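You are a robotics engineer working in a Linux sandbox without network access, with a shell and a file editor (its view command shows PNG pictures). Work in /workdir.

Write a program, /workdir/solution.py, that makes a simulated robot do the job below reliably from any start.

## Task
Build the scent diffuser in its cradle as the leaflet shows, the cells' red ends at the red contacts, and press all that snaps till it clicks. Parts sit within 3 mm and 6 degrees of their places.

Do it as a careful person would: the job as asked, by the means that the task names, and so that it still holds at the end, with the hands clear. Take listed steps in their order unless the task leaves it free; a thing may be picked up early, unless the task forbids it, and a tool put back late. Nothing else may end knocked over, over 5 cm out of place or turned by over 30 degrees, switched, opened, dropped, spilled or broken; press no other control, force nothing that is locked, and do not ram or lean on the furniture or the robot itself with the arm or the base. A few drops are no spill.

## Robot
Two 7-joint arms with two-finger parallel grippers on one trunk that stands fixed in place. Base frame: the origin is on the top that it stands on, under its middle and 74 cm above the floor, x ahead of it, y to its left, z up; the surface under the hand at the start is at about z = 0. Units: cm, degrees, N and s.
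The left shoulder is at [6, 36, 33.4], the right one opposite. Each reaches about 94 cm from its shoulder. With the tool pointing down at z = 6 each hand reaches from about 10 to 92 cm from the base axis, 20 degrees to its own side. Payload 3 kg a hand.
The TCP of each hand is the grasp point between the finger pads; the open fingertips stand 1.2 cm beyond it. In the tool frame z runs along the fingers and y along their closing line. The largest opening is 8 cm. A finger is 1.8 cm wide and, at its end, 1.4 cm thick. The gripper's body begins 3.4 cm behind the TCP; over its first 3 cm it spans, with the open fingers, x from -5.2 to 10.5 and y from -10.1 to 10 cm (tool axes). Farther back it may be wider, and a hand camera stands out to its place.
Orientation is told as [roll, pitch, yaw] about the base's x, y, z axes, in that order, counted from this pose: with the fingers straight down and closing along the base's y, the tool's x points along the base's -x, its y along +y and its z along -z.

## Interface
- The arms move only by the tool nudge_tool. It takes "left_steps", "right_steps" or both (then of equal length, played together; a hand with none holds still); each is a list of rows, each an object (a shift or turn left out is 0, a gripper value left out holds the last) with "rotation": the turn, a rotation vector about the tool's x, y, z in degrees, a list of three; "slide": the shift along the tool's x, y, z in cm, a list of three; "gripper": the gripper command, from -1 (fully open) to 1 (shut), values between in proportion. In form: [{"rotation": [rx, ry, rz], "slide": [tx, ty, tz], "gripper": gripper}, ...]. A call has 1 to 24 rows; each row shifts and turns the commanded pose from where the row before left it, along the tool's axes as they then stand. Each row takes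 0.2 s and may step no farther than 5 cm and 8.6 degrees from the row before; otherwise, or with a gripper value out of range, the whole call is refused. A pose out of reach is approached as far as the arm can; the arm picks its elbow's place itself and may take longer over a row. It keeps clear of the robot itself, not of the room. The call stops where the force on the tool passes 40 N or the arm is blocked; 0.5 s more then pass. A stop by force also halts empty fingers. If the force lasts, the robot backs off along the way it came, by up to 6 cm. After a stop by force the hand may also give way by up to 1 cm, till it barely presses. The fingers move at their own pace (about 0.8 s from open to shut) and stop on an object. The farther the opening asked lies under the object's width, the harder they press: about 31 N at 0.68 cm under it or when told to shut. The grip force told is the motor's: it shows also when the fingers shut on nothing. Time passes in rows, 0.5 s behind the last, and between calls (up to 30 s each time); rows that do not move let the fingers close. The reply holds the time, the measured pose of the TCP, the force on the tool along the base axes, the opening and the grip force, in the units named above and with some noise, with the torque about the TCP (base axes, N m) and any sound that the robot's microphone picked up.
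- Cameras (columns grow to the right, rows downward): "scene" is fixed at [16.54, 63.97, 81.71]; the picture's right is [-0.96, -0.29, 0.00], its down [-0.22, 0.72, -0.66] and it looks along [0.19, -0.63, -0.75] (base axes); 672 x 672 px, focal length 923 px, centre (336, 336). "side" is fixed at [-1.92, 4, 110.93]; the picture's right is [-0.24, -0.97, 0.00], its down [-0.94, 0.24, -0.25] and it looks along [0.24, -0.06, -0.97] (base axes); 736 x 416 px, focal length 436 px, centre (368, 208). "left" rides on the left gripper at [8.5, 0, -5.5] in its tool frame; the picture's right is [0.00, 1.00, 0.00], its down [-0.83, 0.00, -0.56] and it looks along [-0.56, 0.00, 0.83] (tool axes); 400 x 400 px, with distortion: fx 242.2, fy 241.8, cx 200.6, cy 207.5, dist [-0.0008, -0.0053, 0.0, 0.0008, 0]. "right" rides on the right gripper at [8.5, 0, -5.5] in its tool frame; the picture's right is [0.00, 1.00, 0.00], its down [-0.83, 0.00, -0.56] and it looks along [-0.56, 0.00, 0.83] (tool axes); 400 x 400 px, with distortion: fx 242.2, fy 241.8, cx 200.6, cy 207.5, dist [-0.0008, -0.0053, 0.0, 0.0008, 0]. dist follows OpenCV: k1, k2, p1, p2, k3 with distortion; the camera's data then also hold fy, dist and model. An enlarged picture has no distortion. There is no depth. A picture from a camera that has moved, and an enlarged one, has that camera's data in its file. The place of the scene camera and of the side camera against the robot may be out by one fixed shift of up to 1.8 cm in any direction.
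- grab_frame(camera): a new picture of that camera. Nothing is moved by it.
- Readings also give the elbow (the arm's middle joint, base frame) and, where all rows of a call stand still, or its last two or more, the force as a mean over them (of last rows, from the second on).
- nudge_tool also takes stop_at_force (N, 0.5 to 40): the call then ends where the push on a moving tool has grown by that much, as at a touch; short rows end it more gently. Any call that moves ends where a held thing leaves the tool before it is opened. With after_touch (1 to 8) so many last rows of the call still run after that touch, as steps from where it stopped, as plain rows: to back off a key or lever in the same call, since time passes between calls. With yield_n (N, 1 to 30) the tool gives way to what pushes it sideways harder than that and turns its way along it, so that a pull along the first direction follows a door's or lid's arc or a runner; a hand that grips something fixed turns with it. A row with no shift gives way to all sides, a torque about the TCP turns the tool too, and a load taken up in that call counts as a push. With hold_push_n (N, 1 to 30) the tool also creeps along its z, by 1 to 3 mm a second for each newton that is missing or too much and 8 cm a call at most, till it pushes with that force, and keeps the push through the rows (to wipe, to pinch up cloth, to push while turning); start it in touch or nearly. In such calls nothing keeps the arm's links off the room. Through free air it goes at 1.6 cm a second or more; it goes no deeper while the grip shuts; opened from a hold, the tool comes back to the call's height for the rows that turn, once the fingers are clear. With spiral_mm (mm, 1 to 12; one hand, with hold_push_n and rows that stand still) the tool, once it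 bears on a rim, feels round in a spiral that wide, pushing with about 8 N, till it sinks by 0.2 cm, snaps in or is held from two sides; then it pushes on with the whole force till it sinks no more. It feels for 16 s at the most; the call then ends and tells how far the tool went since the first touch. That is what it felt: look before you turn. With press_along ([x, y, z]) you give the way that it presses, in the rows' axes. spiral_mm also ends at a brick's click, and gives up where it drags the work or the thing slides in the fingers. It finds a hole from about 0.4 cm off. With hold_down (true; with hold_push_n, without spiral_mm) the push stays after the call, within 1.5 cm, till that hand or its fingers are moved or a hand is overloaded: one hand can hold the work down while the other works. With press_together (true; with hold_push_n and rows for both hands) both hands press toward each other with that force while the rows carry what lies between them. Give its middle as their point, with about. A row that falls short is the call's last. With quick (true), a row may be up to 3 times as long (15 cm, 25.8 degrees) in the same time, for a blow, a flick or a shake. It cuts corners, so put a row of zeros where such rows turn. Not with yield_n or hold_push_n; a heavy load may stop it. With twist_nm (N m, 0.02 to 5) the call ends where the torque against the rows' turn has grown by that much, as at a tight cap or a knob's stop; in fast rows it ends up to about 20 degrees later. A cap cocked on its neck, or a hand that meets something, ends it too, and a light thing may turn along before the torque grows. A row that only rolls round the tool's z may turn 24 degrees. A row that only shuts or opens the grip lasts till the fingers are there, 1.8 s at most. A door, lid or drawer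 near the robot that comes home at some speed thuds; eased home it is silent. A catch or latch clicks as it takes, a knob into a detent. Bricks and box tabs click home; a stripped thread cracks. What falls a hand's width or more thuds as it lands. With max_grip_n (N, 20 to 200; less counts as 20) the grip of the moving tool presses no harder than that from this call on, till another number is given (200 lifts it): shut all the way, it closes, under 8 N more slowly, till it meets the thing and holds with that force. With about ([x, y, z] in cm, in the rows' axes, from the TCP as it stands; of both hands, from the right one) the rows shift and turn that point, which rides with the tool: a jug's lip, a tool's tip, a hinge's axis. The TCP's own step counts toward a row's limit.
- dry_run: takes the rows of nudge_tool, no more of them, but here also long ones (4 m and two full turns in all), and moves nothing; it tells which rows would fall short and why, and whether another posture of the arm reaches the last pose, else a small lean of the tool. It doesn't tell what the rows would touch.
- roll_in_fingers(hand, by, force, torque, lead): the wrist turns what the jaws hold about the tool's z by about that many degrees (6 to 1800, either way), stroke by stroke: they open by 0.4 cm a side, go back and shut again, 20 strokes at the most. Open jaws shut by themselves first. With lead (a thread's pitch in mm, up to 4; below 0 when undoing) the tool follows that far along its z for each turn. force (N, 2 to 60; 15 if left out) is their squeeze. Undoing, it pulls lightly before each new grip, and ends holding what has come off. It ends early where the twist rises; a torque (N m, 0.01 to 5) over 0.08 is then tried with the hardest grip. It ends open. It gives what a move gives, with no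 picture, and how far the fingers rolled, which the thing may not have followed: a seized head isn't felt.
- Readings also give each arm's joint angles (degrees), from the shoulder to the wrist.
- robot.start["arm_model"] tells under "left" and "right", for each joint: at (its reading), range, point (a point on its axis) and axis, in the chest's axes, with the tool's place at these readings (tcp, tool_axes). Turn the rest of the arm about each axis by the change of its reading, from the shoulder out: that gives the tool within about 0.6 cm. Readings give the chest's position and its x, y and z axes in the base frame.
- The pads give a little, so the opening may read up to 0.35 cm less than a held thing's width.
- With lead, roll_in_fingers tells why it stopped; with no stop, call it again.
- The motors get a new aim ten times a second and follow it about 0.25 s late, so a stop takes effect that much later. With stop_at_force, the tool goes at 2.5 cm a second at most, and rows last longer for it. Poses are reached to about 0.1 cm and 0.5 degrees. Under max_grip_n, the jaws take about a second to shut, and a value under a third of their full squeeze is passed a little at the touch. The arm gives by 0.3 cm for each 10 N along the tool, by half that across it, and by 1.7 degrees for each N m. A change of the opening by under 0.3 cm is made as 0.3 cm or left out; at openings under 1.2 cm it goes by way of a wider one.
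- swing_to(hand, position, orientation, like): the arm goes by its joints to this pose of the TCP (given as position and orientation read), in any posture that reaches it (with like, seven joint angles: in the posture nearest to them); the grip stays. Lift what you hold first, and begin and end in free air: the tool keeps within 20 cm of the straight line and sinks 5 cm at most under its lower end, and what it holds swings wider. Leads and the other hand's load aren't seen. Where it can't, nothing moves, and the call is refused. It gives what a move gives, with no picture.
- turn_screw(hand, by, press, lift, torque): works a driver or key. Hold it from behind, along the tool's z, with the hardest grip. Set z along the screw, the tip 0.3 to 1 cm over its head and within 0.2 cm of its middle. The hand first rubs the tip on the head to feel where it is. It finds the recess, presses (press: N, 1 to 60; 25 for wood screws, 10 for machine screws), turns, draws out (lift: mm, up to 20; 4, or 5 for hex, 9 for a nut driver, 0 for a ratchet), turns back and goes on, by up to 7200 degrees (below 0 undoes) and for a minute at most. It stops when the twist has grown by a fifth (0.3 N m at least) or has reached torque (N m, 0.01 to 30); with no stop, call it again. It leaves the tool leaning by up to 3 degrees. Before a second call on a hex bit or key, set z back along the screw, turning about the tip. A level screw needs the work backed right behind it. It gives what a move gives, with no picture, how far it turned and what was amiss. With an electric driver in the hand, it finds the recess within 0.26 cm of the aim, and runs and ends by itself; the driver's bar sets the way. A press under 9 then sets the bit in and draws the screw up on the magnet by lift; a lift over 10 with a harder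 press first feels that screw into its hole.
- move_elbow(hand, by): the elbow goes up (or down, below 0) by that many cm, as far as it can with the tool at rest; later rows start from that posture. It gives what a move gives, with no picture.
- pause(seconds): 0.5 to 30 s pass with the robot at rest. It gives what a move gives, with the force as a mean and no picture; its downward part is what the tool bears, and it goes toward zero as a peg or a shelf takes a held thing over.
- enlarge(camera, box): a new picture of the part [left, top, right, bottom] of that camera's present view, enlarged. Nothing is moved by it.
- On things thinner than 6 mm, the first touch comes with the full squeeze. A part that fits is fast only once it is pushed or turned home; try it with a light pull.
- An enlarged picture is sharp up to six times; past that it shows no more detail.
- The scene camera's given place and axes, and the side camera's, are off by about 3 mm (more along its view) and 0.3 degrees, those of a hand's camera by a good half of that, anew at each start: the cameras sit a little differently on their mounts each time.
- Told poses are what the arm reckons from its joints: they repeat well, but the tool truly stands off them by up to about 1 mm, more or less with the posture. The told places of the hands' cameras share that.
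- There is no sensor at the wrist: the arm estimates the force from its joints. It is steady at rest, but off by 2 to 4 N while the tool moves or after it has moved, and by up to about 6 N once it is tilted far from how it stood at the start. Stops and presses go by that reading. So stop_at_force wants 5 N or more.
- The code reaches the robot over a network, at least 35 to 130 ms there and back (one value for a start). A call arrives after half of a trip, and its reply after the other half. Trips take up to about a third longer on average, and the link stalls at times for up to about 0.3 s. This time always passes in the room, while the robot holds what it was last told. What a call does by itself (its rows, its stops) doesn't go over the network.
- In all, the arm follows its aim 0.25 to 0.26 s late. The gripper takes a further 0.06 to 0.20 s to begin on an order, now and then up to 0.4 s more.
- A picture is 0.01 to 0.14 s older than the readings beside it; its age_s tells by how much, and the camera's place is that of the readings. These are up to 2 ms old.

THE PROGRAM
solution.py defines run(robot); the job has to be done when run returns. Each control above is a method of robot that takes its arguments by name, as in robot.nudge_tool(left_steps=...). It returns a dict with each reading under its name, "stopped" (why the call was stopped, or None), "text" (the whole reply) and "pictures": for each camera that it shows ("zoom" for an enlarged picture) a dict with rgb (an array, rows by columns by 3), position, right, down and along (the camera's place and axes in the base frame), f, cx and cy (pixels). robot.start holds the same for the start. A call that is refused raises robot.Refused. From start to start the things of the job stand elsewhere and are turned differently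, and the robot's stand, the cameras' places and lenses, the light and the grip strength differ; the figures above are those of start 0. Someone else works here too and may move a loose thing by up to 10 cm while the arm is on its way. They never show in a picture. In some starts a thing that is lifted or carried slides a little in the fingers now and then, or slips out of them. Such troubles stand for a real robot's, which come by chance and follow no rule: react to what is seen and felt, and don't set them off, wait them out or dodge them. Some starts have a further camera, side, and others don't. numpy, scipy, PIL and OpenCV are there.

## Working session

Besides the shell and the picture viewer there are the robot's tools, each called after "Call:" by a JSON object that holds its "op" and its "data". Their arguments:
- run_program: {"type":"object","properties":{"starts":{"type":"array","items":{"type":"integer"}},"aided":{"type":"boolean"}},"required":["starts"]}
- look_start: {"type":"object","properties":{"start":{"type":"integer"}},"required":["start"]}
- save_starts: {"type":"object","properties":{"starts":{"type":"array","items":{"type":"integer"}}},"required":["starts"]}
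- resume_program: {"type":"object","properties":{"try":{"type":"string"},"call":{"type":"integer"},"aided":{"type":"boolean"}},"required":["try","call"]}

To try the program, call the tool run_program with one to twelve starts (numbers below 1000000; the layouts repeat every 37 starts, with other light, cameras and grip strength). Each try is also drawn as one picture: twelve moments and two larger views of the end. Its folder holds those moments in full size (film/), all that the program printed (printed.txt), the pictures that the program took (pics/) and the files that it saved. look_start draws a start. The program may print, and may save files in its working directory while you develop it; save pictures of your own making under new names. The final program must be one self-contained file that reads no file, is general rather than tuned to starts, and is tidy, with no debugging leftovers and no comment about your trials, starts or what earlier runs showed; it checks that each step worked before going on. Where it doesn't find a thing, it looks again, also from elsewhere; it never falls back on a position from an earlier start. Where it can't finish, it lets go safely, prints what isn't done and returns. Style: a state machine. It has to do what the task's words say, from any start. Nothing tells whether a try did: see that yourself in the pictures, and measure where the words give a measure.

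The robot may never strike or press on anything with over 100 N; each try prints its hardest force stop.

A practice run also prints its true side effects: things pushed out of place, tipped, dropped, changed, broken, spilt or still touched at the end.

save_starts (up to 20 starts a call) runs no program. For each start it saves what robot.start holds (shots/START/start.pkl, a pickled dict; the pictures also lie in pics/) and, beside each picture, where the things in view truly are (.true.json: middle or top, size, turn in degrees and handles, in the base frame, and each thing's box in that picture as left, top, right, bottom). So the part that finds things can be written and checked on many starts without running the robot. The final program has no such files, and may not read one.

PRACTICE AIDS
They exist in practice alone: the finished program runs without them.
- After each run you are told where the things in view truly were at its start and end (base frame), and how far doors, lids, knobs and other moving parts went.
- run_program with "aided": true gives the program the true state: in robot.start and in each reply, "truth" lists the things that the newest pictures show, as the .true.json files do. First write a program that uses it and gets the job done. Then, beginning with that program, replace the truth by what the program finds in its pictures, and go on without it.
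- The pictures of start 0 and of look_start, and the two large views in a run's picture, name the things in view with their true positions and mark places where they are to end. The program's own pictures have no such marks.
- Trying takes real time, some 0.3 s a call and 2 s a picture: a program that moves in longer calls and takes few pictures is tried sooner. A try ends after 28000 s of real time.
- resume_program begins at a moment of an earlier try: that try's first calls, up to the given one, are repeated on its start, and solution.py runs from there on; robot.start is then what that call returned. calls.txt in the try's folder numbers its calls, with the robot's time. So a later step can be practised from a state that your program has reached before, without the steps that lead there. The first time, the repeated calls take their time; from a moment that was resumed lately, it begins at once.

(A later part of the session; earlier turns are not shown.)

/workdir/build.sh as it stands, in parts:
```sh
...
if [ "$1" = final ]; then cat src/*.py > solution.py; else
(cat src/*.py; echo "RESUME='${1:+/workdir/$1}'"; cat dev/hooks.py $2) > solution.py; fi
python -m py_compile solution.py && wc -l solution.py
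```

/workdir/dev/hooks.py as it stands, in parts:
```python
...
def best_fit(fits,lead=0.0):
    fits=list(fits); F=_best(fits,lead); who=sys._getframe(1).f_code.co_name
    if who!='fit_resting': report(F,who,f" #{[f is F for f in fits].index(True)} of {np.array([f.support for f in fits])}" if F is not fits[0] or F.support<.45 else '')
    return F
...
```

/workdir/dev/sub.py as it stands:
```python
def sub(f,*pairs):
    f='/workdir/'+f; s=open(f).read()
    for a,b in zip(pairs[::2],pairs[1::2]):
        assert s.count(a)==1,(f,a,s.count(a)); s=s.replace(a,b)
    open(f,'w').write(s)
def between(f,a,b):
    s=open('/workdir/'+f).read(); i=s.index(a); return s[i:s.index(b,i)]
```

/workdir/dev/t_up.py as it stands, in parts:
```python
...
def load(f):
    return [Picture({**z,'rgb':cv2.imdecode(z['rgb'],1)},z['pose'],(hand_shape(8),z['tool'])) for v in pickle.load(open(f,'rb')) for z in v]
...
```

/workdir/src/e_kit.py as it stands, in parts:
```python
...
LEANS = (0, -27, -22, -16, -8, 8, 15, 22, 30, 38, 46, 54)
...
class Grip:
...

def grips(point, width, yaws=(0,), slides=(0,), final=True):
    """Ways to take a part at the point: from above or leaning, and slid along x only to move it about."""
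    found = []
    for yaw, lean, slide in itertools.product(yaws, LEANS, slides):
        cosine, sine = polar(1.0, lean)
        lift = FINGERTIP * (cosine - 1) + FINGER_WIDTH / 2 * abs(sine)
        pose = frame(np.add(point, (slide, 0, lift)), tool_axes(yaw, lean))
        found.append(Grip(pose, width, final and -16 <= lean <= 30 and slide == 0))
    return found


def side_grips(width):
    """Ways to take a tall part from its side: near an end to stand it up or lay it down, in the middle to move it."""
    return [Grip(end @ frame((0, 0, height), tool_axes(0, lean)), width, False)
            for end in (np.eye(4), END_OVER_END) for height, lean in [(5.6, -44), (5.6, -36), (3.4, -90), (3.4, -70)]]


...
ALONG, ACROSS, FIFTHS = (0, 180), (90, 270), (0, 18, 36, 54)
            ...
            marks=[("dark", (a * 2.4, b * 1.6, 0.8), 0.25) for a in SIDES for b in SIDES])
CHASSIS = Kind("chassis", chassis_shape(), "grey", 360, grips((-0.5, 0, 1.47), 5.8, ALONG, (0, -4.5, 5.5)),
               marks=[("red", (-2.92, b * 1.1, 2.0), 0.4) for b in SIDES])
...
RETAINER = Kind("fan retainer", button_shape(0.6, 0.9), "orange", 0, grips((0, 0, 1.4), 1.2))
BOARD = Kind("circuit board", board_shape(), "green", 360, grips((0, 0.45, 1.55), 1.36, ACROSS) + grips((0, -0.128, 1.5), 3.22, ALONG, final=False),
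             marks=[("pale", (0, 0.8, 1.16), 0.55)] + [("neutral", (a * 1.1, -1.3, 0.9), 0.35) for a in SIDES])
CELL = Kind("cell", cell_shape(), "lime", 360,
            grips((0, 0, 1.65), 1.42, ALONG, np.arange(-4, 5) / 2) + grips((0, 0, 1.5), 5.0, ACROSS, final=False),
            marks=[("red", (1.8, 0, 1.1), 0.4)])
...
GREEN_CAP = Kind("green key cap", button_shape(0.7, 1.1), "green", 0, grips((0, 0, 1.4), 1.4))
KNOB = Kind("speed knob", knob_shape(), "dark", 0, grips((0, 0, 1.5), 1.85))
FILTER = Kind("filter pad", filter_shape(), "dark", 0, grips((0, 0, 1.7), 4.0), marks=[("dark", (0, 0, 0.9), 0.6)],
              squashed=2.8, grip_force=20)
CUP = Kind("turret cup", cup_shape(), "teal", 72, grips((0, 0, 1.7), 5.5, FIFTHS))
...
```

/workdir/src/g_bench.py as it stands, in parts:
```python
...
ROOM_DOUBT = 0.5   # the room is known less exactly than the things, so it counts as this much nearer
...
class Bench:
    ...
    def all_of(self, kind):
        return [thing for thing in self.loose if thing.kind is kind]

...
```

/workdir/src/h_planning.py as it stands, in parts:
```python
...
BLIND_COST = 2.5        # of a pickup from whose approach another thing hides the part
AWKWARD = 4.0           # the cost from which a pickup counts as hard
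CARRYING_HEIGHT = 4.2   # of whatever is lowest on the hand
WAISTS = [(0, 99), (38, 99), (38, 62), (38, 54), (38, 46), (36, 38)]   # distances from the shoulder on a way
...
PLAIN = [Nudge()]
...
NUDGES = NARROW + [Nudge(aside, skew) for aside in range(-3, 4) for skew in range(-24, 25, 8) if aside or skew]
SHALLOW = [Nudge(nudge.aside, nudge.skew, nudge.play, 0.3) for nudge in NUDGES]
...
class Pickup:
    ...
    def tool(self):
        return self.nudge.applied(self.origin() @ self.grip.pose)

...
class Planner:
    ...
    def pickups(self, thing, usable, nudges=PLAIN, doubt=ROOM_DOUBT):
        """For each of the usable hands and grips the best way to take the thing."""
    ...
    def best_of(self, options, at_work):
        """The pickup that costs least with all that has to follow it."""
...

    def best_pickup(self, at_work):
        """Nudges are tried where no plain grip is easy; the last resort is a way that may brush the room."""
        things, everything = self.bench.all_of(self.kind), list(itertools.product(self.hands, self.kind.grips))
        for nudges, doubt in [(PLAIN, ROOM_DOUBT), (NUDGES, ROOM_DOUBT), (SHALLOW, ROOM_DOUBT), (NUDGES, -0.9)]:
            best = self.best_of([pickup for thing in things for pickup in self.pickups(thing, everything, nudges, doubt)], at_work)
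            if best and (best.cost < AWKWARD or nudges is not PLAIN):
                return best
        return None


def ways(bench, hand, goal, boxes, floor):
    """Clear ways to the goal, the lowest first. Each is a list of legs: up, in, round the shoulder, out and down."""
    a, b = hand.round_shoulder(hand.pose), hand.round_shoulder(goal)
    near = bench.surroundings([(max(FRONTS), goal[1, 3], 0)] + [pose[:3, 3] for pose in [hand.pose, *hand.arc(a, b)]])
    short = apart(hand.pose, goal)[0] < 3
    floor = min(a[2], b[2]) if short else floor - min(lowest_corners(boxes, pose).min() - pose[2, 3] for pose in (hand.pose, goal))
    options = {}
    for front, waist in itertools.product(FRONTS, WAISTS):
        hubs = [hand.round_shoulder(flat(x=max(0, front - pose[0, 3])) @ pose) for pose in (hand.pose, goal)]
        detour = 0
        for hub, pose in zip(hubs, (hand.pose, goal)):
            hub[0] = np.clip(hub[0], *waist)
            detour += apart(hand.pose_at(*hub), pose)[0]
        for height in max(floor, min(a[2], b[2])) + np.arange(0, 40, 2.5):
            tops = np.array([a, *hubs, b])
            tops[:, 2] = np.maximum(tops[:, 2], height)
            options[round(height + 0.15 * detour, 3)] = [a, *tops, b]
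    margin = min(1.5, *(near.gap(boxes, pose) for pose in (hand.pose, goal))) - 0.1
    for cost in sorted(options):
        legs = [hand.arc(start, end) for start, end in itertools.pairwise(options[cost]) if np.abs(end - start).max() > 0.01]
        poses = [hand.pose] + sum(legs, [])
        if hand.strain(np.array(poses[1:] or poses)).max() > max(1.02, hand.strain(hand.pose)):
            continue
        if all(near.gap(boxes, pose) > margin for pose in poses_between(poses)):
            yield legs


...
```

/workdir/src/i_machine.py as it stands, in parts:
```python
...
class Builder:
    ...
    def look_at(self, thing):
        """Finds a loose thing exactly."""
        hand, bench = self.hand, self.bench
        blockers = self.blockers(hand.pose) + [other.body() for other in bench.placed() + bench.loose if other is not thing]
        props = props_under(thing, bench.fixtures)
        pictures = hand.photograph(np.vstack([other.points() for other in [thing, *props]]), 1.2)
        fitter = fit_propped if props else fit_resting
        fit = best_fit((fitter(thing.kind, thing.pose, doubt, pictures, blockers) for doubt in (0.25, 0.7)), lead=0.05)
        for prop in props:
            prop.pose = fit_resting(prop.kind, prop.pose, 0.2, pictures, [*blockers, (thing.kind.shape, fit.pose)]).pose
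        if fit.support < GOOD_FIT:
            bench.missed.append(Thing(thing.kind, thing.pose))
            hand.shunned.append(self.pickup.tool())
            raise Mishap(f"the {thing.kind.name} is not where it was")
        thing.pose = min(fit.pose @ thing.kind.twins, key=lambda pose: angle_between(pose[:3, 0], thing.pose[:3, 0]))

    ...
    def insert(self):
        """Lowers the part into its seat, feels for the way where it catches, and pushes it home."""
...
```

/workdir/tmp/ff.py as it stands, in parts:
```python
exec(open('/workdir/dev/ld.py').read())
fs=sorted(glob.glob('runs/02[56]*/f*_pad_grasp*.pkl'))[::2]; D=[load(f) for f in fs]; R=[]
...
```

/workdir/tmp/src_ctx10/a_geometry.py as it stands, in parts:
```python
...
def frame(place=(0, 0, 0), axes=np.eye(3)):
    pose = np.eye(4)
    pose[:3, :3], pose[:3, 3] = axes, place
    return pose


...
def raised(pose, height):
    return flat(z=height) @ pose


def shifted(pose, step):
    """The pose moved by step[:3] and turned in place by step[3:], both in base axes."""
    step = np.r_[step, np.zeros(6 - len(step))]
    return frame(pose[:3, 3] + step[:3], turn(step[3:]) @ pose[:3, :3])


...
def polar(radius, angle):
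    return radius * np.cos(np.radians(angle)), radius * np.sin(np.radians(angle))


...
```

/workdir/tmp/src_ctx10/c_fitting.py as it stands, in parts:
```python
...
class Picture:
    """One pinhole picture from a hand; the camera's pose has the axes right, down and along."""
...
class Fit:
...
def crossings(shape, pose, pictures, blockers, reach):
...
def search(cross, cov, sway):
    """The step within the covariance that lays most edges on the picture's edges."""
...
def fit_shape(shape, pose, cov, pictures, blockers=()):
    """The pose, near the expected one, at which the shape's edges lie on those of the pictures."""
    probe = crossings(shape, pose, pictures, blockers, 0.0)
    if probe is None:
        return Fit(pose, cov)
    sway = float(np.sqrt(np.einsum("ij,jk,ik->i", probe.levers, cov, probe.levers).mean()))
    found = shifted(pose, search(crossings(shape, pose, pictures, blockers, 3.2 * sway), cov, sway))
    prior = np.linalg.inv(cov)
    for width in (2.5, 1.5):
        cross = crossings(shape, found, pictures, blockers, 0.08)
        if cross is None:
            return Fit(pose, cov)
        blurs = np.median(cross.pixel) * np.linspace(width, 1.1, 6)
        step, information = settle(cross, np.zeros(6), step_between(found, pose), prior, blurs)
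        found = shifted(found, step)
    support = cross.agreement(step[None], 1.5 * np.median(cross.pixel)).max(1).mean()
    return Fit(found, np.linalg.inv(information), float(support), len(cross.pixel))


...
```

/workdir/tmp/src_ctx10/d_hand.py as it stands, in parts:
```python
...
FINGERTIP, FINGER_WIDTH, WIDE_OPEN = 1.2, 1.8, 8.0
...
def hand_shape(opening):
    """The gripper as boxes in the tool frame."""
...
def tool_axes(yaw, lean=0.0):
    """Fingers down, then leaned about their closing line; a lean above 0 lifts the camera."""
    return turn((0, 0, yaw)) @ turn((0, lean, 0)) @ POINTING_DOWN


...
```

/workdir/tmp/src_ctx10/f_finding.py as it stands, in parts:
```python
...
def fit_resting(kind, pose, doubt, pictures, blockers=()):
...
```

```bash
cd /workdir && cat > tmp/e.py <<'E'
import sys; sys.path.insert(0,'/workdir/dev')
from sub import *
sub('src/c_fitting.py',between('src/c_fitting.py','    found = shifted(pose, search(','    for width in (2.5'),'''    found, prior = pose, np.linalg.inv(cov)
    for share in (1.0, 0.4):
        cross = crossings(shape, found, pictures, blockers, 3.2 * share * sway)
        if cross is None:
            return Fit(pose, cov)
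        found = shifted(found, search(cross, share ** 2 * cov, share * sway))
''')
sub('src/e_kit.py',between('src/e_kit.py','def grips(','def side_grips'),'''def grips(point, width, yaws=(0,), slides=(0,), seating=range(-16, 31), deeper=0.0):
    """Ways to take a part at the point. Slid along x or at a lean unfit for seating, they only move it about."""
    found = []
    for yaw, lean, slide in itertools.product(yaws, LEANS, slides):
        final, (cosine, sine) = lean in seating and slide == 0, polar(1.0, lean)
        lift = FINGERTIP * (cosine - 1) + FINGER_WIDTH / 2 * abs(sine) - (0 if final else deeper)
        found.append(Grip(frame(np.add(point, (slide, 0, lift)), tool_axes(yaw, lean)), width, final))
    return found


''',
'ALONG, (0, -4.5, 5.5)),','ALONG, (0, -4.5, 5.5), deeper=0.12),',
'3.22, ALONG, final=False','3.22, ALONG, seating=()','5.0, ACROSS, final=False','5.0, ACROSS, seating=()',
'grips((0, 0, 1.7), 4.0), marks=[("dark", (0, 0, 0.9), 0.6)],\n              squashed','grips((0, 0, 1.7), 4.0, seating=range(-8, 9), deeper=0.35),\n              marks=[("dark", (0, 0, 0.9), 0.6)], squashed')
sub('src/i_machine.py','hand.shunned.append(self.pickup.tool())','hand.shunned.append(raised(self.pickup.tool(), 1))')
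sub('src/h_planning.py',between('src/h_planning.py','    def best_pickup','def ways('),'''    def best_pickup(self, at_work):
        """Bolder nudges are tried as long as no pickup is good enough; the last resort may brush the room."""
        things, everything = self.bench.all_of(self.kind), list(itertools.product(self.hands, self.kind.grips))
        best = None
        for nudges, doubt, good_enough in [(PLAIN, ROOM_DOUBT, 4), (NUDGES, ROOM_DOUBT, 12), (SHALLOW, ROOM_DOUBT, 20), (NUDGES, -0.9, 0)]:
            best = self.best_of([pickup for thing in things for pickup in self.pickups(thing, everything, nudges, doubt)], at_work)
            if best and best.cost < good_enough:
                break
        return best


''',"AWKWARD = 4.0           # the cost from which a pickup counts as hard\n","")
E
python tmp/e.py; cat > dev/q.py <<'E'
from t_up import *
def un(z): return Picture({**z,'rgb':cv2.imdecode(z['rgb'],1)},z['pose'],(hand_shape(z['opening']),z['tool']))
pose,cov,fp,sup,pics,bl,built=pickle.load(open('/workdir/runs/043_start110/f207_cap_approach_at.pkl','rb')); pics=[un(z) for z in pics]
for d in(.25,.7): F=fit_resting(GREEN_CAP,pose,d,pics,[pics[0].hand]); print(F.pose[:3,3],F.support)
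E
cd dev; python q.py; cat t_room.py | head -30; sed -n '/step 4/,/step 5/p' ../runs/043_start110/log.txt | cut -c1-200;  sed -n '/step 0/,/step 1 /p' ../runs/043_start88/log.txt | cut -c1-200; sed -n '/step 0/,/step 1 /p' ../runs/043_start97/log.txt | cut -c1-260
```

```text
[ 24.217 -38.809  -0.083] 0.8796683549880981
[ 24.217 -38.809  -0.082] 0.8795031905174255
from tr import *
import time
from types import SimpleNamespace as NS
KINDS={k.name:k for k in [CRADLE,RACK]+[s.kind for s in LEAFLET]}
def fake(side):
    h=Hand.__new__(Hand); h.side=side; h.outward=1 if side=='left' else -1; h.shoulder=np.array([6,36*h.outward,33.4]); h.roll_middle=-45*h.outward; h.shunned=[]; h.opening=8
    h.pose=h.pose_at(38,65*h.outward,44); return h
HANDS=[fake('left'),fake('right')]
def bench_of(s):
    found=[Thing(KINDS[n],p) for n,p in pickle.load(open((sorted(glob.glob(f'/workdir/runs/*_start{s}/found0.pkl')) or [f'/workdir/tmp/found_{s}.pkl'])[-1],'rb'))]
    F=Finder(sum(survey(s),[]),Grid(flat(-8,-100),(90,180),.25)); b=Bench(); b.room=Room(F,found,HANDS)
    b.loose=[t for t in found if t.kind not in(CRADLE,RACK)]; b.fixtures=[t for t in found if t.kind is RACK]
    c=[t for t in found if t.kind is CRADLE][0]; b.work=flat(*c.pose[:2,3],.6,wrapped(heading(c.pose[:3,0])+90,180)-90); return b
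def plot(b,k=3):
    im=np.zeros((125*k,240*k,3),np.uint8); px=lambda P:(np.c_[(125-P[:,1])*k,(105-P[:,0])*k]).astype(int)
    for u in px(b.room.grid.places(*np.nonzero(b.room.bare))): cv2.circle(im,tuple(u),1,(60,40,30),-1)
    P=b.room.points[np.argsort(b.room.points[:,2])]; C=cv2.applyColorMap(np.clip(P[:,2:]*8,0,255).astype(np.uint8),cv2.COLORMAP_JET)[:,0]
    for u,c in zip(px(P),C): cv2.circle(im,tuple(u),1,c.tolist(),-1)
    for t in b.loose+b.fixtures+b.placed(): cv2.polylines(im,[cv2.convexHull(px(t.points()).astype(np.int32))],True,(255,255,255))
    return im
if __name__=='__main__':
    ims=[]
    for s in STARTS[:9]:
        t0=time.time(); b=bench_of(s); print(s,len(b.room.points),round(heading(b.room.grid.pose[:3,0])),round(heading(b.work[:3,0])+90),f'{time.time()-t0:.1f}s'); ims.append(plot(b)); pickle.dump((b.room.__dict__),open(f'/workdir/tmp/room_{s}.pkl','wb'))
    mont(ims,3,640)
== step 4 circuit board call 268 t 255 real 528
  plan board left cost 1.9 at [ 20.51 -25.05   1.75] yaw 22 lean 22 final False call 268
    076_board_approach_at s0.67 n563 p1 d[-0.04 -0.43  0.01  0.02  0.    0.71]
  !! grasp: the fingers didn't get round the part call 285 t 276 (array([ 20.43, -25.52,   9.67]), 7.98, [44.2, 37.8, 30.6, 110.3, 5.8, 35.4, 87.4])
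  plan board left cost 3.0 at [ 20.46 -25.48   1.76] yaw -1 lean 22 final False call 285
    077_board_approach_at s0.67 n539 p4 d[-0.04 -0.    0.01  0.07 -0.03 -0.12]
     ~ moved #302 grasp circuit board [ 20.5 -25.6   1.4] y-157.0 t0 -> [ 21.  -25.6   1.4] y-176.0 t0
    078_board_carry_genexpr s0.17 n436 p4 d[-0.11 -0.04  0.04  0.4  -0.45  2.49] #0 of [0.17]
    079_board_carry_genexpr s0.42 n435 p4 d[ 0.69  0.04 -0.26 -0.06 -2.52  4.15] #0 of [0.42]
    080_board_carry_genexpr s0.16 n462 p4 d[ 0.21  0.07 -0.15  0.36 -1.84  1.57] #0 of [0.16]
    081_board_carry_genexpr s0.12 n508 p4 d[-0.38  0.   -0.13 -0.64  3.87 -1.2 ] #0 of [0.12]
    082_board_carry_held s0.42 n435 p4 d[-0.73  0.05 -0.02  1.58 -2.51 -3.84] #1 of [0.17 0.42 0.16 0.12]
  carry cost 7.0 stage [20.46 -7.28  0.  ] [51.5, 46.3, 23.3, 100.7, 5.6, 44.2, 64.0]
    083_board_set_down_genexpr s0.53 n433 p4 d[ 0.02 -0.02  0.06 -0.54 -1.07  1.17]
    084_board_set_down_genexpr s0.61 n431 p4 d[ 0.08 -0.04  0.18 -0.87 -2.19  1.15]
    085_board_set_down_genexpr s0.60 n425 p4 d[ 0.11 -0.05  1.04 -1.08 -2.82  1.15]
    086_board_set_down_genexpr s0.29 n485 p4 d[-0.54  0.36 -0.18 -1.1  -0.97  1.18] #0 of [0.29]
    087_board_set_down_held s0.61 n431 p4 d[ 0.15  0.   -0.13  0.58  2.35 -1.01] #1 of [0.53 0.61 0.6  0.29]
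    TRUE circuit board [-18.94  -8.99   0.8 ] y70 t0 
  plan board left cost 0.2 at [20.61 -6.86  1.55] yaw -110 lean 0 final True call 328
    088_board_approach_at s0.64 n526 p4 d[-0.04  0.02 -0.03  0.07  0.05 -0.17]
    089_board_carry_genexpr s0.59 n303 p4 d[ 0.03 -0.03  0.02 -0.06 -0.03  0.04]
    090_board_carry_genexpr s0.59 n304 p4 d[ 0.03 -0.03  0.03 -0.05  0.03 -0.03]
    091_board_carry_genexpr s0.57 n311 p4 d[ 0.03 -0.02  0.84 -0.06  0.22 -0.21]
    092_board_carry_genexpr s0.16 n227 p4 d[ 0.13  0.5   0.15 -0.14  0.09 -0.32] #0 of [0.16]
    093_board_carry_held s0.59 n303 p4 d[-0.02  0.04 -0.02 -0.05 -0.05 -0.04]
  carry cost 0.7 seat [39.4, 47.5, 33.2, 97.8, -34.5, 45.3, -90.6]
    094_board_align_genexpr s0.60 n293 p4 d[ 0.04 -0.01 -0.01 -0.2   0.21  0.17]
    095_board_align_genexpr s0.60 n293 p4 d[ 0.03 -0.01 -0.01 -0.2   0.22  0.17]
    096_board_align_genexpr s0.54 n277 p4 d[ 0.14 -0.02  0.58 -0.39 -7.04  0.42]
    097_board_align_genexpr s0.15 n217 p4 d[ 0.53  0.11  0.2   0.41 -0.73 -1.35] #0 of [0.15]
    098_board_align_held s0.60 n293 p4 d[ 0.04  0.01  0.01 -0.19 -0.21 -0.17]
    099_board_align_work s0.53 n1243 p4 d[0.06 0.04 0.08 0.05 0.01 0.11]
    100_board_align_genexpr s0.59 n296 p4 d[ 0.02 -0.01  0.02  0.14 -0.15 -0.  ]
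    101_board_align_genexpr s0.59 n294 p4 d[ 0.04 -0.    0.01  0.18 -0.88 -0.02]
    102_board_align_genexpr s0.42 n263 p4 d[-0.05  0.01  0.46  0.3  -6.63 -0.2 ] #0 of [0.42]
    103_board_align_genexpr s0.13 n211 p4 d[ 0.29  0.1   0.34  0.09  7.55 -2.79] #0 of [0.13]
    104_board_align_held s0.59 n296 p4 d[ 0.02  0.01 -0.02  0.14  0.15  0.  ]
    105_board_align_work s0.58 n1166 p4 d[ 0.02 -0.02  0.06  0.06  0.    0.01]
     # 379 push 10   F[-1.5  3.7  9.7] w1.29 off[ 0.08 -0.05  0.01]
    106_board_check_seat s0.64 n513 p4 d[ 0.06  0.    0.01  0.08  0.21 -0.23]
    TRUE circuit board [0.03 0.03 3.4 ] y-0 t0 
== step 5 cell call 387 t 361 real 633
== step 0 chassis call 0 t 0 real 0
    001_chassis_prepare_calibrate s0.86 n182 p2 d[ 0.15 -0.03 -0.01  0.07  0.01 -0.04]
    002_chassis_prepare_calibrate s0.85 n182 p2 d[ 0.03  0.07  0.09  0.07  0.04 -0.02]
  found 19/19 in 45s hatch(37,16)0.56 retainer(36,29)0.45 retainer(45,1)0.44 cap(39,-33)0.41 cover(33,-29)0.39 cap(23,-1)0.38 cap(29,-47)0.34 cradle(30,-6)0.33 sleeve(51,-33)0.32 knob(30,17)0.31 pad(5
  plan chassis right cost 0.9 at [18.44 20.54  1.67] yaw -255 lean 16 final True call 51
    003_chassis_approach_at s0.53 n1495 p4 d[ 0.05  0.3   0.05  0.03 -0.   -0.04]
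    004_chassis_carry_genexpr s0.47 n957 p4 d[ 0.02  0.01 -0.02  0.05 -0.11 -0.15]
    005_chassis_carry_genexpr s0.47 n958 p4 d[ 0.02  0.01 -0.02  0.06 -0.13 -0.16]
    006_chassis_carry_genexpr s0.26 n865 p4 d[ 0.15 -0.48  0.92  0.04  0.01 -0.12] #0 of [0.26]
    007_chassis_carry_genexpr s0.20 n1217 p4 d[ 0.08 -0.13  0.42  5.06  1.08 -0.03] #0 of [0.2]
    008_chassis_carry_held s0.47 n957 p4 d[-0.   -0.02  0.02  0.16 -0.02  0.11]
  carry cost 2.1 seat [21.2, 20.7, 20.0, 144.3, 40.0, 7.7, -89.5]
    009_chassis_align_genexpr s0.47 n955 p4 d[-0.04  0.    0.03  0.    0.   -0.01]
    010_chassis_align_genexpr s0.47 n956 p4 d[-0.04  0.    0.03  0.    0.   -0.01]
    011_chassis_align_genexpr s0.30 n856 p4 d[-0.03 -0.32  1.05 -0.42  0.34  0.07] #0 of [0.3]
    012_chassis_align_genexpr s0.17 n1180 p4 d[ 0.01  0.27 -0.08 -0.99  0.21 -0.81] #0 of [0.17]
    013_chassis_align_held s0.47 n955 p4 d[-0.01  0.04 -0.02 -0.   -0.    0.02]
    014_chassis_align_work s0.59 n399 p5 d[-0.01  0.15 -0.05 -0.03  0.03 -0.03]
    015_chassis_align_genexpr s0.47 n957 p4 d[ 0.    0.04  0.01 -0.    0.04 -0.05]
    016_chassis_align_genexpr s0.47 n959 p4 d[ 0.    0.04  0.01 -0.    0.04 -0.05]
    017_chassis_align_genexpr s0.32 n920 p4 d[ 0.02 -0.04  0.92 -0.94 -0.21  0.07] #0 of [0.32]
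    018_chassis_align_genexpr s0.18 n1165 p4 d[ 0.04  0.15  0.05 -1.01  0.7  -2.37] #0 of [0.18]
    019_chassis_align_held s0.47 n957 p4 d[-0.04 -0.   -0.   -0.02  0.    0.06]
     # 105  row 8 (right hand): the force on the tool passed its limit at 40 N (the readings are from after the stop)  F[-0.2 -0.8 -0.4] w5.69 off[-0.03 -0.01  0.11]
    020_chassis_check_seat s0.52 n1318 p4 d[-0.01 -0.02  0.07  0.1  -0.03 -0.01]
    TRUE chassis [ 0.08 -0.06  1.6 ] y0 t0 
== step 1 fan call 112 t 119 real 380
== step 0 chassis call 0 t 0 real 0
    001_chassis_prepare_calibrate s0.90 n182 p2 d[ 0.   -0.11 -0.34 -0.24  0.03  0.12]
    002_chassis_prepare_calibrate s0.89 n182 p2 d[ 0.14  0.02  0.03 -0.03  0.07  0.11]
  found 19/19 in 45s hatch(52,34)0.57 retainer(16,12)0.52 retainer(38,7)0.52 cap(55,7)0.50 cap(20,4)0.49 cap(44,-0)0.48 cover(19,-15)0.43 bundle(37,-26)0.41 sleeve(29,-47)0.38 knob(54,10)0.38 cradle(29,4)0.37 fan(39,12)0.32 chassis(24,28)0.31 cell(34,27)0.30 p
  plan chassis right cost 3.0 at [23.77 27.42  1.76] yaw -102 lean 30 final True call 51
    003_chassis_approach_at s0.66 n1434 p4 d[-0.07  0.04 -0.05  0.05 -0.03 -0.08]
    004_chassis_carry_genexpr s0.44 n918 p4 d[ 0.01  0.04  0.02  0.24  0.65 -0.83] #0 of [0.44]
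    005_chassis_carry_genexpr s0.67 n948 p4 d[ 0.07  0.32  0.03  0.29  0.78 -0.82]
    006_chassis_carry_genexpr s0.67 n948 p4 d[ 0.07  0.32  0.83  0.29  0.78 -0.82]
    007_chassis_carry_genexpr s0.23 n1058 p4 d[-0.06 -0.1   0.45  0.31  0.87 -0.82] #0 of [0.23]
    008_chassis_carry_held s0.67 n948 p4 d[0.3  0.   0.14 0.3  0.13 1.12] #1 of [0.44 0.67 0.67 0.23]
  !! carry: it found no way there; nothing moved call 89 t 125 (array([ 22.05, -70.51,  43.65]), 5.75, [55.7, 48.6, -137.7, 132.8, 30.5, 87.7, -29.8])
    009_chassis_carry_genexpr s0.59 n955 p4 d[-0.01  0.05  0.02 -0.1   0.03  0.01]
    010_chassis_carry_genexpr s0.59 n955 p4 d[-0.01  0.05  0.02 -0.11  0.03  0.  ]
    011_chassis_carry_genexpr s0.59 n955 p4 d[-0.01  0.05  0.82 -0.11  0.04 -0.  ]
    012_chassis_carry_genexpr s0.36 n1039 p4 d[-0.18  0.43  1.38 -0.06  0.07 -0.  ] #0 of [0.36]
    013_chassis_carry_held s0.59 n955 p4 d[ 0.05  0.01 -0.02  0.07 -0.07 -0.01]
  carry cost 2.3 seat [97.1, 38.4, -44.7, 110.6, 9.8, 66.1, -43.7]
    014_chassis_align_genexpr s0.57 n957 p4 d[-0.01  0.01 -0.02 -0.04  0.07  0.04]
    015_chassis_align_genexpr s0.57 n957 p4 d[-0.01  0.01 -0.03 -0.05  0.07  0.04]
    016_chassis_align_genexpr s0.57 n957 p4 d[-0.01  0.01  0.77 -0.06  0.07  0.04]
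    017_chassis_align_genexpr s0.31 n1033 p4 d[ 0.1  -0.01  1.14 -4.36 -0.78 -1.01] #0 of [0.31]
    018_chassis_align_held s0.57 n957 p4 d[-0.02  0.01  0.02 -0.04  0.04 -0.07]
    019_chassis_align_work s0.65 n679 p6 d[ 0.04  0.01 -0.05 -0.09  0.03 -0.05]
    020_chassis_align_genexpr s0.44 n951 p4 d[ 0.01  0.04 -0.04 -0.52 -0.25  0.08] #0 of [0.44]
    021_chassis_align_genexpr s0.42 n1005 p4 d[-0.04  0.04 -0.23 -1.93 -0.64  0.45] #0 of [0.42]
    022_chassis_align_genexpr s0.42 n945 p4 d[ 0.01  0.06  0.74 -0.78 -0.58  0.12] #0 of [0.42]
    023_chassis_align_genexpr s0.33 n1014 p4 d[ 0.01 -0.02  1.35 -3.06 -0.09 -0.  ] #0 of [0.33]
    024_chassis_align_held s0.44 n951 p4 d[-0.05 -0.01  0.02  0.25  0.52  0.06] #0 of [0.44 0.42 0.42 0.33]
    025_chassis_check_seat s0.63 n1422 p2 d[-0.04 -0.02  0.   -0.29 -0.03  0.06]
    TRUE chassis [-0.06 -0.03  1.6 ] y0 t0 
== step 1 fan call 129 t 160 real 426
```

```bash
cd /workdir && python - <<'E'
import sys; sys.path.insert(0,'/workdir/dev')
from sub import *
sub('dev/hooks.py',"if who!='fit_resting': report","if who not in('fit_resting','<genexpr>'): report")
E
grep -H "passed its limit" runs/0[234]*/log.txt | cut -c1-210 | sed 's/the force on the tool passed its limit//; s/(the readings are from after the stop)//'; cat dev/p_sing.py; tail -22 runs/042*/log.txt | cut -c1-200
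```

```text
runs/033_start100/log.txt:     # 1313  row 2 (right hand):  at 47 N   F[-1.2 -3.3 -1.8] w7.6
runs/033_start100/log.txt:     # 1314  stopped (right hand):  at 58 N  {'stopped (right hand)': 'the force on the tool passed its limi
runs/033_start105/log.txt:     # 539 push 8 row 6 (left hand):  at 56 N  {'heard': 'snap'} F[ 0.9 -4.3 -0.4] w5.77 off[-0.18 -0.05 -0.
runs/039_start88/log.txt:     # 103 push 10 row 6 (right hand):  at 86 N   F[12.2  3.5 -3.1] w5.75 off[-0.07 -0.05 -0.08]
runs/039_start88/log.txt:     # 104  row 1 (right hand):  at 92 N   F[ 1.4 -3.2  5.3] w6.74 off[-0.02 -0.1  -0.08]
runs/041_start88/log.txt:     # 4 push 10 row 3 (right hand):  at 86 N   F[ 0.1 -0.4  0.3] w5.75
runs/041_start88/log.txt:push [29.57 -5.43  2.13] [ -0.5 -16.2  90.2] F [ 0.1 -0.4  0.3] T [ 0.01 -0.05 -0.03] [  3.6  35.   51.8 155.1  55.2 -19.7 -98.8] [ 28. -28.  56.] stopped in row 3 (right hand): the for
runs/041_start88/log.txt:     # 5 push 10 row 2 (right hand):  at 65 N   F[ 1.   2.  -3.4] w5.73
runs/041_start88/log.txt:push [29.52 -5.44  2.05] [ -0.1 -16.2  90. ] F [ 1.   2.  -3.4] T [0.08 0.17 0.2 ] [  3.7  34.9  51.7 155.   55.5 -19.2 -98.9] [ 28. -28.  56.] stopped in row 2 (right hand): the force 
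runs/041_start88/log.txt:     # 6 push 10 row 3 (right hand):  at 84 N   F[0.  0.3 0.1] w5.75
runs/041_start88/log.txt:push [29.52 -5.41  2.18] [ -0.3 -16.2  90.2] F [0.  0.3 0.1] T [ 0.02 -0.09  0.06] [  3.7  34.8  51.8 155.1  55.4 -19.4 -98.7] [ 28. -28.  56.] stopped in row 3 (right hand): the force 
runs/041_start88/log.txt:     # 7 push 10 row 1 (right hand):  at 42 N   F[ 1.6  0.9 -0.1] w5.73
runs/041_start88/log.txt:push [29.53 -5.45  2.08] [ -0.4 -16.2  90.2] F [ 1.6  0.9 -0.1] T [ 0.31 -0.01  0.25] [  3.7  35.   51.7 155.   55.2 -19.7 -98.8] [ 28. -28.  56.] stopped in row 1 (right hand): the for
runs/042_start88/log.txt:     # 9  row 3 (right hand):  at 60 N   F[ 1.5 -0.2  1.9] w5.73
runs/042_start88/log.txt:down 4 stopped in row 3 (right hand):  at 60 N ; the commanded pose is now the measured one [29.53 -5.36  2.0
runs/042_start88/log.txt:     # 17 push 4 row 4 (right hand):  at 47 N   F[-1.2 -0.8 -1.4] w5.73
runs/042_start88/log.txt:push 4 [29.52 -5.44  2.14] F [-1.2 -0.8 -1.4] T [0.21 0.07 0.07] 5.73 stopped in row 4 (right hand):  at 47 N (the readings are from
runs/042_start88/log.txt:     # 18 push 6 row 4 (right hand):  at 81 N   F[ 0.9 -0.8 -2.5] w5.75
runs/042_start88/log.txt:push 6 [29.53 -5.41  2.15] F [ 0.9 -0.8 -2.5] T [-0.07  0.02  0.05] 5.75 stopped in row 4 (right hand):  at 81 N (the readings are from
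runs/043_start88/log.txt:     # 105  row 8 (right hand):  at 40 N   F[-0.2 -0.8 -0.4] w5.69 off[-0.03 -0.01  0.11]
def patch(b):
    G['state']='x'; h=b.hand=b.hands[1]; r=h.robot
    def say(tag):
        R=h.reply; log(tag,h.pose[:3,3],'F',np.array(R['right_wrist_force']),'T',np.array(R['right_wrist_torque']),h.opening,str(R['stopped'])[:100])
    p0=h.pose; say('start')
    for k in range(8):
        h.follow([raised(p0,-.06*(k+1))],.03); s=h.reply['stopped']; h.rest(); say(f'down {k} {s}')
        if s: break
    h.follow([raised(p0,2.5)],1); say('up'); h.push(10,3); say('air push'); log(h.reply['text'][:900])
    h.follow([raised(p0,0)],.3); say('back')
    cv2.imwrite('v_hand.png',r.grab_frame(camera='right')['pictures']['right']['rgb'][...,::-1])
    sc=r.grab_frame(camera='scene')['pictures']['scene']; cv2.imwrite('v_scene.png',sc['rgb'][...,::-1])
    cv2.imwrite('v_left.png',r.grab_frame(camera='left')['pictures']['left']['rgb'][...,::-1])
    h.push(4,6); say('push 4'); h.push(6,6); say('push 6'); log(h.reply['text'][:900])
    def stop(): pass
    return stop
left_wrist_torque: [-0.46, -0.02, 0.0]
left_gripper_width: 8.0
left_grasp_force: 0.0
left_joint angles: [-18.9, -41.5, -34.5, 133.3, -22.4, 83.2, 21.5]
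left_elbow: [-10.49, 35.3, 61.59]
right_position: [29.53, -5.41, 2.15]
right_orientation: [-0.3, -16.3, 90.1]
right_wrist_force: [0.9, -0.8, -2.5]
right_mean force: [0.08, -1.18, 1.43]
right_wrist_torque: [-0.07, 0.02, 0.05]
right_gripper_width: 5.75
right_grasp_force: 36.7
right_joint angles: [3.9, 34.5, 51.4, 155.3, 54.1, -19.1, -97.5]
right_elbow: [27.7, -28.11, 56.51]
right joints allow a turn about the tool's z of: [240.0, -230.0]
chest position: [0.0, 0.0, 33.41]
chest axes: [[1.0, 0.0, 0.0], [0.0, 1.0, 0.0], [0.0, 0.0, 1.0]]
stops so far: 3, the hardest at 81 N
stopped in row 
== step 0 chassis call 18 t 137 real 21
END todo 17 call 18 t 137 real 21
cpu 0.479314316 MB 90
```

```bash
cd /workdir && wc -l src/*.py && cat build.sh && cat src/h_planning.py
```

```text
   242 src/a_geometry.py
   160 src/b_shapes.py
   171 src/c_fitting.py
   230 src/d_hand.py
   146 src/e_kit.py
   204 src/f_finding.py
   156 src/g_bench.py
   247 src/h_planning.py
   533 src/i_machine.py
  2089 total
#!/bin/bash
# build.sh final | build.sh [state.pkl [patch.py]]
cd /workdir
if [ "$1" = final ]; then cat src/*.py > solution.py; else
(cat src/*.py; echo "RESUME='${1:+/workdir/$1}'"; cat dev/hooks.py $2) > solution.py; fi
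python -m py_compile solution.py && wc -l solution.py

# ----------------------------------------------------------------------------
# Choosing grips, places and ways
# ----------------------------------------------------------------------------

FINGER_PLAY = 0.7       # how much wider than a part the fingers open round it
STAGING_COST = 5.0      # of putting a part down on the way and taking it anew
LEANING_COST = 1.5      # of seating a part with the tool not upright
BLIND_COST = 2.5        # of a pickup from whose approach another thing hides the part
CARRYING_HEIGHT = 4.2   # of whatever is lowest on the hand
WAISTS = [(0, 99), (38, 99), (38, 62), (38, 54), (38, 46), (36, 38)]   # distances from the shoulder on a way
FRONTS = (-99, 26, 34)                                                 # and how far ahead of the trunk it keeps


@dataclass
class Nudge:
    """How far the tool may stand off a grip, since the closing fingers draw the part into it."""
    aside: float = 0
    skew: float = 0
    play: float = FINGER_PLAY
    lift: float = 0

    def cost(self):
        return abs(self.aside) / 2 + abs(self.skew) / 15 + 3 * (FINGER_PLAY - self.play) + 10 * self.lift

    def opening(self, width):
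        cosine, sine = polar(1.0, abs(self.skew))
        return (width + 1.5 * FINGER_WIDTH * sine) / cosine + 2 * abs(self.aside) + self.play

    def applied(self, tools):
        turned = flat(yaw=self.skew) @ tools
        turned[..., 3] = tools[..., 3]
        return raised(turned @ flat(y=self.aside), self.lift)


PLAIN = [Nudge()]
NARROW = PLAIN + [Nudge(play=0.4)]
NUDGES = NARROW + [Nudge(aside, skew) for aside in range(-3, 4) for skew in range(-24, 25, 8) if aside or skew]
SHALLOW = [Nudge(nudge.aside, nudge.skew, nudge.play, 0.3) for nudge in NUDGES]


@dataclass
class Pickup:
    cost: float
    hand: Hand
    thing: Thing
    twin: np.ndarray
    grip: Grip
    nudge: Nudge

    def origin(self):
        return self.thing.pose @ self.twin

    def tool(self):
        return self.nudge.applied(self.origin() @ self.grip.pose)

    def opening(self):
        return self.nudge.opening(self.grip.width)


@dataclass
class Destination:
    cost: float = np.inf
    pose: np.ndarray = None   # on the table, or for a seat the twin of it
    seat: bool = False


def effort(hand, tools, lift=5.0):
    """The cost of working at these tool poses and above them."""
    strain = np.maximum(hand.strain(tools), hand.strain(raised(tools, lift)))
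    level, down = np.abs(tools[..., 2, 1]) < 0.3, -tools[..., 2, 2]
    cost = strain ** 2 / 2 + 4 * strain ** 16 + 4 * (1 - down) + hand.reluctance(tools)
    return np.where((strain < 1) & level & (down > 0.55), cost, np.inf)


def tightness(near, tool, opening, least=0.1):
    """The cost of having little room at this tool pose."""
    boxes = hand_boxes(min(opening, WIDE_OPEN))
    corners = lowest_corners(boxes, tool)
    if corners[FINGERS].min() < -0.05 or corners[PALM].min() < 0.7:
        return np.inf
    gap = near.gap(boxes, tool) - least
    return np.inf if gap < 0 else 0.1 * max(0, 2 - gap) ** 2 + 5 * max(0, 1 - gap / 0.4) ** 2


def cheapest(options, default=None):
    return min((option for option in options if option and np.isfinite(option.cost)), key=lambda option: option.cost, default=default)


class Planner:
    """Plans one step of the leaflet for the bench as it is now."""

    def __init__(self, bench, hands, step):
        self.bench, self.hands, self.step, self.kind = bench, hands, step, step.kind
        self.twins = self.kind.twins
        if self.kind is SLEEVE and not bench.sleeve_trials:
            self.twins = np.vstack([self.twins, END_OVER_END @ self.twins])
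        self.seatings = {}

    def pickups(self, thing, usable, nudges=PLAIN, doubt=ROOM_DOUBT):
        """For each of the usable hands and grips the best way to take the thing."""
        near, own = self.bench.surroundings([thing.pose[:3, 3]], thing, doubt), thing.points()
        nudges = nudges[:len(NARROW)] if props_under(thing, self.bench.fixtures) else nudges
        top = np.r_[thing.pose[:2, 3], own[:, 2].max()]
        for hand, grip in usable:
            fitting = [nudge for nudge in nudges if nudge.opening(grip.width) < WIDE_OPEN]
            tools = np.array([nudge.applied(thing.pose @ self.twins @ grip.pose) for nudge in fitting])
            costs, best = effort(hand, tools) + [[nudge.cost()] for nudge in fitting], None
            for n, k in zip(*np.unravel_index(np.argsort(costs, axis=None), costs.shape)):
                if costs[n, k] >= (best.cost if best else np.inf):
                    break
                cost = costs[n, k] + tightness(near, tools[n, k], fitting[n].opening(grip.width))
                if np.isfinite(cost) and fitting[n].aside:
                    cost += tightness(near, tools[n, k], grip.width) / 2
                if np.isfinite(cost) and gap_between(hand_boxes(grip.width)[PALM], tools[n, k], own) > 0.3:
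                    cost += BLIND_COST * near.hide(top, (raised(tools[n, k], 3) @ CAMERA_MOUNT)[:3, 3])
                    best = cheapest([best, Pickup(cost, hand, thing, self.twins[k], grip, fitting[n])])
            if best:
                yield best

    def seating(self, hand, grip):
        """The best twin of the seat for a part that is held so."""
        if (hand, grip) not in self.seatings:
            seat = raised(self.bench.seat(self.step), self.step.let_go)
            tools, near = seat @ self.kind.twins @ grip.pose, self.bench.surroundings([seat[:3, 3]])
            costs, best = effort(hand, tools, self.step.depth + 4) + (0 if grip.final else np.inf), np.inf
            costs += (angle_between(grip.pose[:3, 2], -UP) > 1) * LEANING_COST
            for k in np.argsort(costs):
                costs[k] += tightness(near, tools[k], grip.width + FINGER_PLAY, -0.25) / 2 if costs[k] < best else np.inf
                best = min(best, costs[k])
            self.seatings[hand, grip] = Destination(best, self.kind.twins[costs.argmin()], True)
        return self.seatings[hand, grip]

    def onward(self, pose):
        """The hands and grips that get a part on from lying like this, each with what it costs after the pickup."""
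        everything = list(itertools.product(self.hands, self.kind.grips))
        if pose[2, 2] > 0.9:
            costs = {(hand, grip): self.seating(hand, grip).cost for hand, grip in everything}
            return {way: cost for way, cost in costs.items() if cost < min(costs.values()) + 3}
        return {(hand, grip): STAGING_COST + 2 for hand, grip in everything if -0.9 < grip.pose[2, 2] < -0.55 and not grip.final}

    def free_poses(self, rest):
        """Poses on the table with room round the part, and that room."""
        room = self.bench.room
        free = np.pad(room.bare[1:-1, 1:-1], 1)
        for thing in self.bench.placed() + self.bench.fixtures + self.bench.loose:
            column, row, _ = np.round(carry(inverse(room.grid.pose), thing.points()) / room.grid.cell).astype(int).T
            free[row.clip(0, free.shape[0] - 1), column.clip(0, free.shape[1] - 1)] = False
        space = ndimage.distance_transform_edt(free) * room.grid.cell
        rows, columns = np.nonzero(space[::7, ::7] > 3)
        places = np.array([flat(*place) for place in room.grid.places(7 * rows, 7 * columns)])
        poses = (places[:, None] @ np.array([flat(yaw=yaw) @ rest for yaw in range(0, 360, 20)])).reshape(-1, 4, 4)
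        foot = self.kind.shape.skin[::len(self.kind.shape.skin) // 40 + 1]
        margin = room.grid.values_at(space, foot @ poses[:, :3, :3].transpose(0, 2, 1) + poses[:, None, :3, 3]).min(1)
        return poses[margin > 2], margin[margin > 2]

    @cached_property
    def spots(self):
        """Free poses on the table, with a first guess of the cost of going on from each."""
        found = []
        for rest in self.kind.rests:
            poses, margin = self.free_poses(rest)
            guess = np.full(len(poses), np.inf)
            twins = self.kind.twins[::1 if self.kind.period else 3] if rest[2, 2] > 0.9 else [np.eye(4)]
            for ((hand, grip), cost), twin in itertools.product(self.onward(rest).items(), twins):
                guess = np.minimum(guess, effort(hand, poses @ (twin @ grip.pose)) + cost)
            found.append((poses, guess + 3 / margin))
        return [np.concatenate(column) for column in zip(*found)]

    def staging(self, hand, grip, origin):
        """The best place to put the part down so that it can be taken anew."""
        poses, guess = self.spots
        costs = guess + effort(hand, poses @ grip.pose) + 0.015 * np.linalg.norm(poses[:, :3, 3] - origin, axis=1)
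        best = Destination()
        for _ in range(200):
            k = costs.argmin()
            if STAGING_COST + costs[k] >= best.cost:
                break
            near = self.bench.surroundings([poses[k, :3, 3]])
            cost = STAGING_COST + costs[k] + tightness(near, poses[k] @ grip.pose, grip.width + 2, least=0.4)
            if cost < best.cost:
                onward = self.onward(poses[k])
                again = [pickup.cost + onward[pickup.hand, pickup.grip] for pickup in self.pickups(Thing(self.kind, poses[k]), onward)]
                cost += max(0, min(again, default=np.inf) - guess[k])
                best = cheapest([best, Destination(cost, poses[k])], best)
            costs[np.abs(poses - poses[k]).max((1, 2)) < 0.7] = np.inf
        return best

    def destination(self, hand, grip, origin, ceiling=np.inf):
        seating = self.seating(hand, grip)
        if min(seating.cost, ceiling) < STAGING_COST + 1:
            return seating
        return cheapest([seating, self.staging(hand, grip, origin)], seating)

    def best_of(self, options, at_work):
        """The pickup that costs least with all that has to follow it."""
        best, least = None, np.inf
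        for pickup in sorted(options, key=lambda pickup: pickup.cost + min(self.seating(pickup.hand, pickup.grip).cost, 6)):
            cost = pickup.cost + 0.3 * (pickup.hand is not at_work)
            if cost < least:
                cost += self.destination(pickup.hand, pickup.grip, pickup.thing.pose[:3, 3], least - cost).cost
            if cost < least:
                best, least = pickup, cost
        return best

    def best_pickup(self, at_work):
        """Bolder nudges are tried as long as no pickup is good enough; the last resort may brush the room."""
        things, everything = self.bench.all_of(self.kind), list(itertools.product(self.hands, self.kind.grips))
        best = None
        for nudges, doubt, good_enough in [(PLAIN, ROOM_DOUBT, 4), (NUDGES, ROOM_DOUBT, 12), (SHALLOW, ROOM_DOUBT, 20), (NUDGES, -0.9, 0)]:
            best = self.best_of([pickup for thing in things for pickup in self.pickups(thing, everything, nudges, doubt)], at_work)
            if best and best.cost < good_enough:
                break
        return best


def ways(bench, hand, goal, boxes, floor):
    """Clear ways to the goal, the lowest first. Each is a list of legs: up, in, round the shoulder, out and down."""
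    a, b = hand.round_shoulder(hand.pose), hand.round_shoulder(goal)
    near = bench.surroundings([(max(FRONTS), goal[1, 3], 0)] + [pose[:3, 3] for pose in [hand.pose, *hand.arc(a, b)]])
    short = apart(hand.pose, goal)[0] < 3
    floor = min(a[2], b[2]) if short else floor - min(lowest_corners(boxes, pose).min() - pose[2, 3] for pose in (hand.pose, goal))
    options = {}
    for front, waist in itertools.product(FRONTS, WAISTS):
        hubs = [hand.round_shoulder(flat(x=max(0, front - pose[0, 3])) @ pose) for pose in (hand.pose, goal)]
        detour = 0
        for hub, pose in zip(hubs, (hand.pose, goal)):
            hub[0] = np.clip(hub[0], *waist)
            detour += apart(hand.pose_at(*hub), pose)[0]
        for height in max(floor, min(a[2], b[2])) + np.arange(0, 40, 2.5):
            tops = np.array([a, *hubs, b])
            tops[:, 2] = np.maximum(tops[:, 2], height)
            options[round(height + 0.15 * detour, 3)] = [a, *tops, b]
    margin = min(1.5, *(near.gap(boxes, pose) for pose in (hand.pose, goal))) - 0.1
    for cost in sorted(options):
        legs = [hand.arc(start, end) for start, end in itertools.pairwise(options[cost]) if np.abs(end - start).max() > 0.01]
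        poses = [hand.pose] + sum(legs, [])
        if hand.strain(np.array(poses[1:] or poses)).max() > max(1.02, hand.strain(hand.pose)):
            continue
        if all(near.gap(boxes, pose) > margin for pose in poses_between(poses)):
            yield legs


def poses_between(corners):
    for start, end in itertools.pairwise(corners):
        count = int(np.ceil((apart(start, end) / (2.0, 10.0)).max()))
        yield from (shifted(start, step_between(start, end) * (k + 1) / count) for k in range(count))
```

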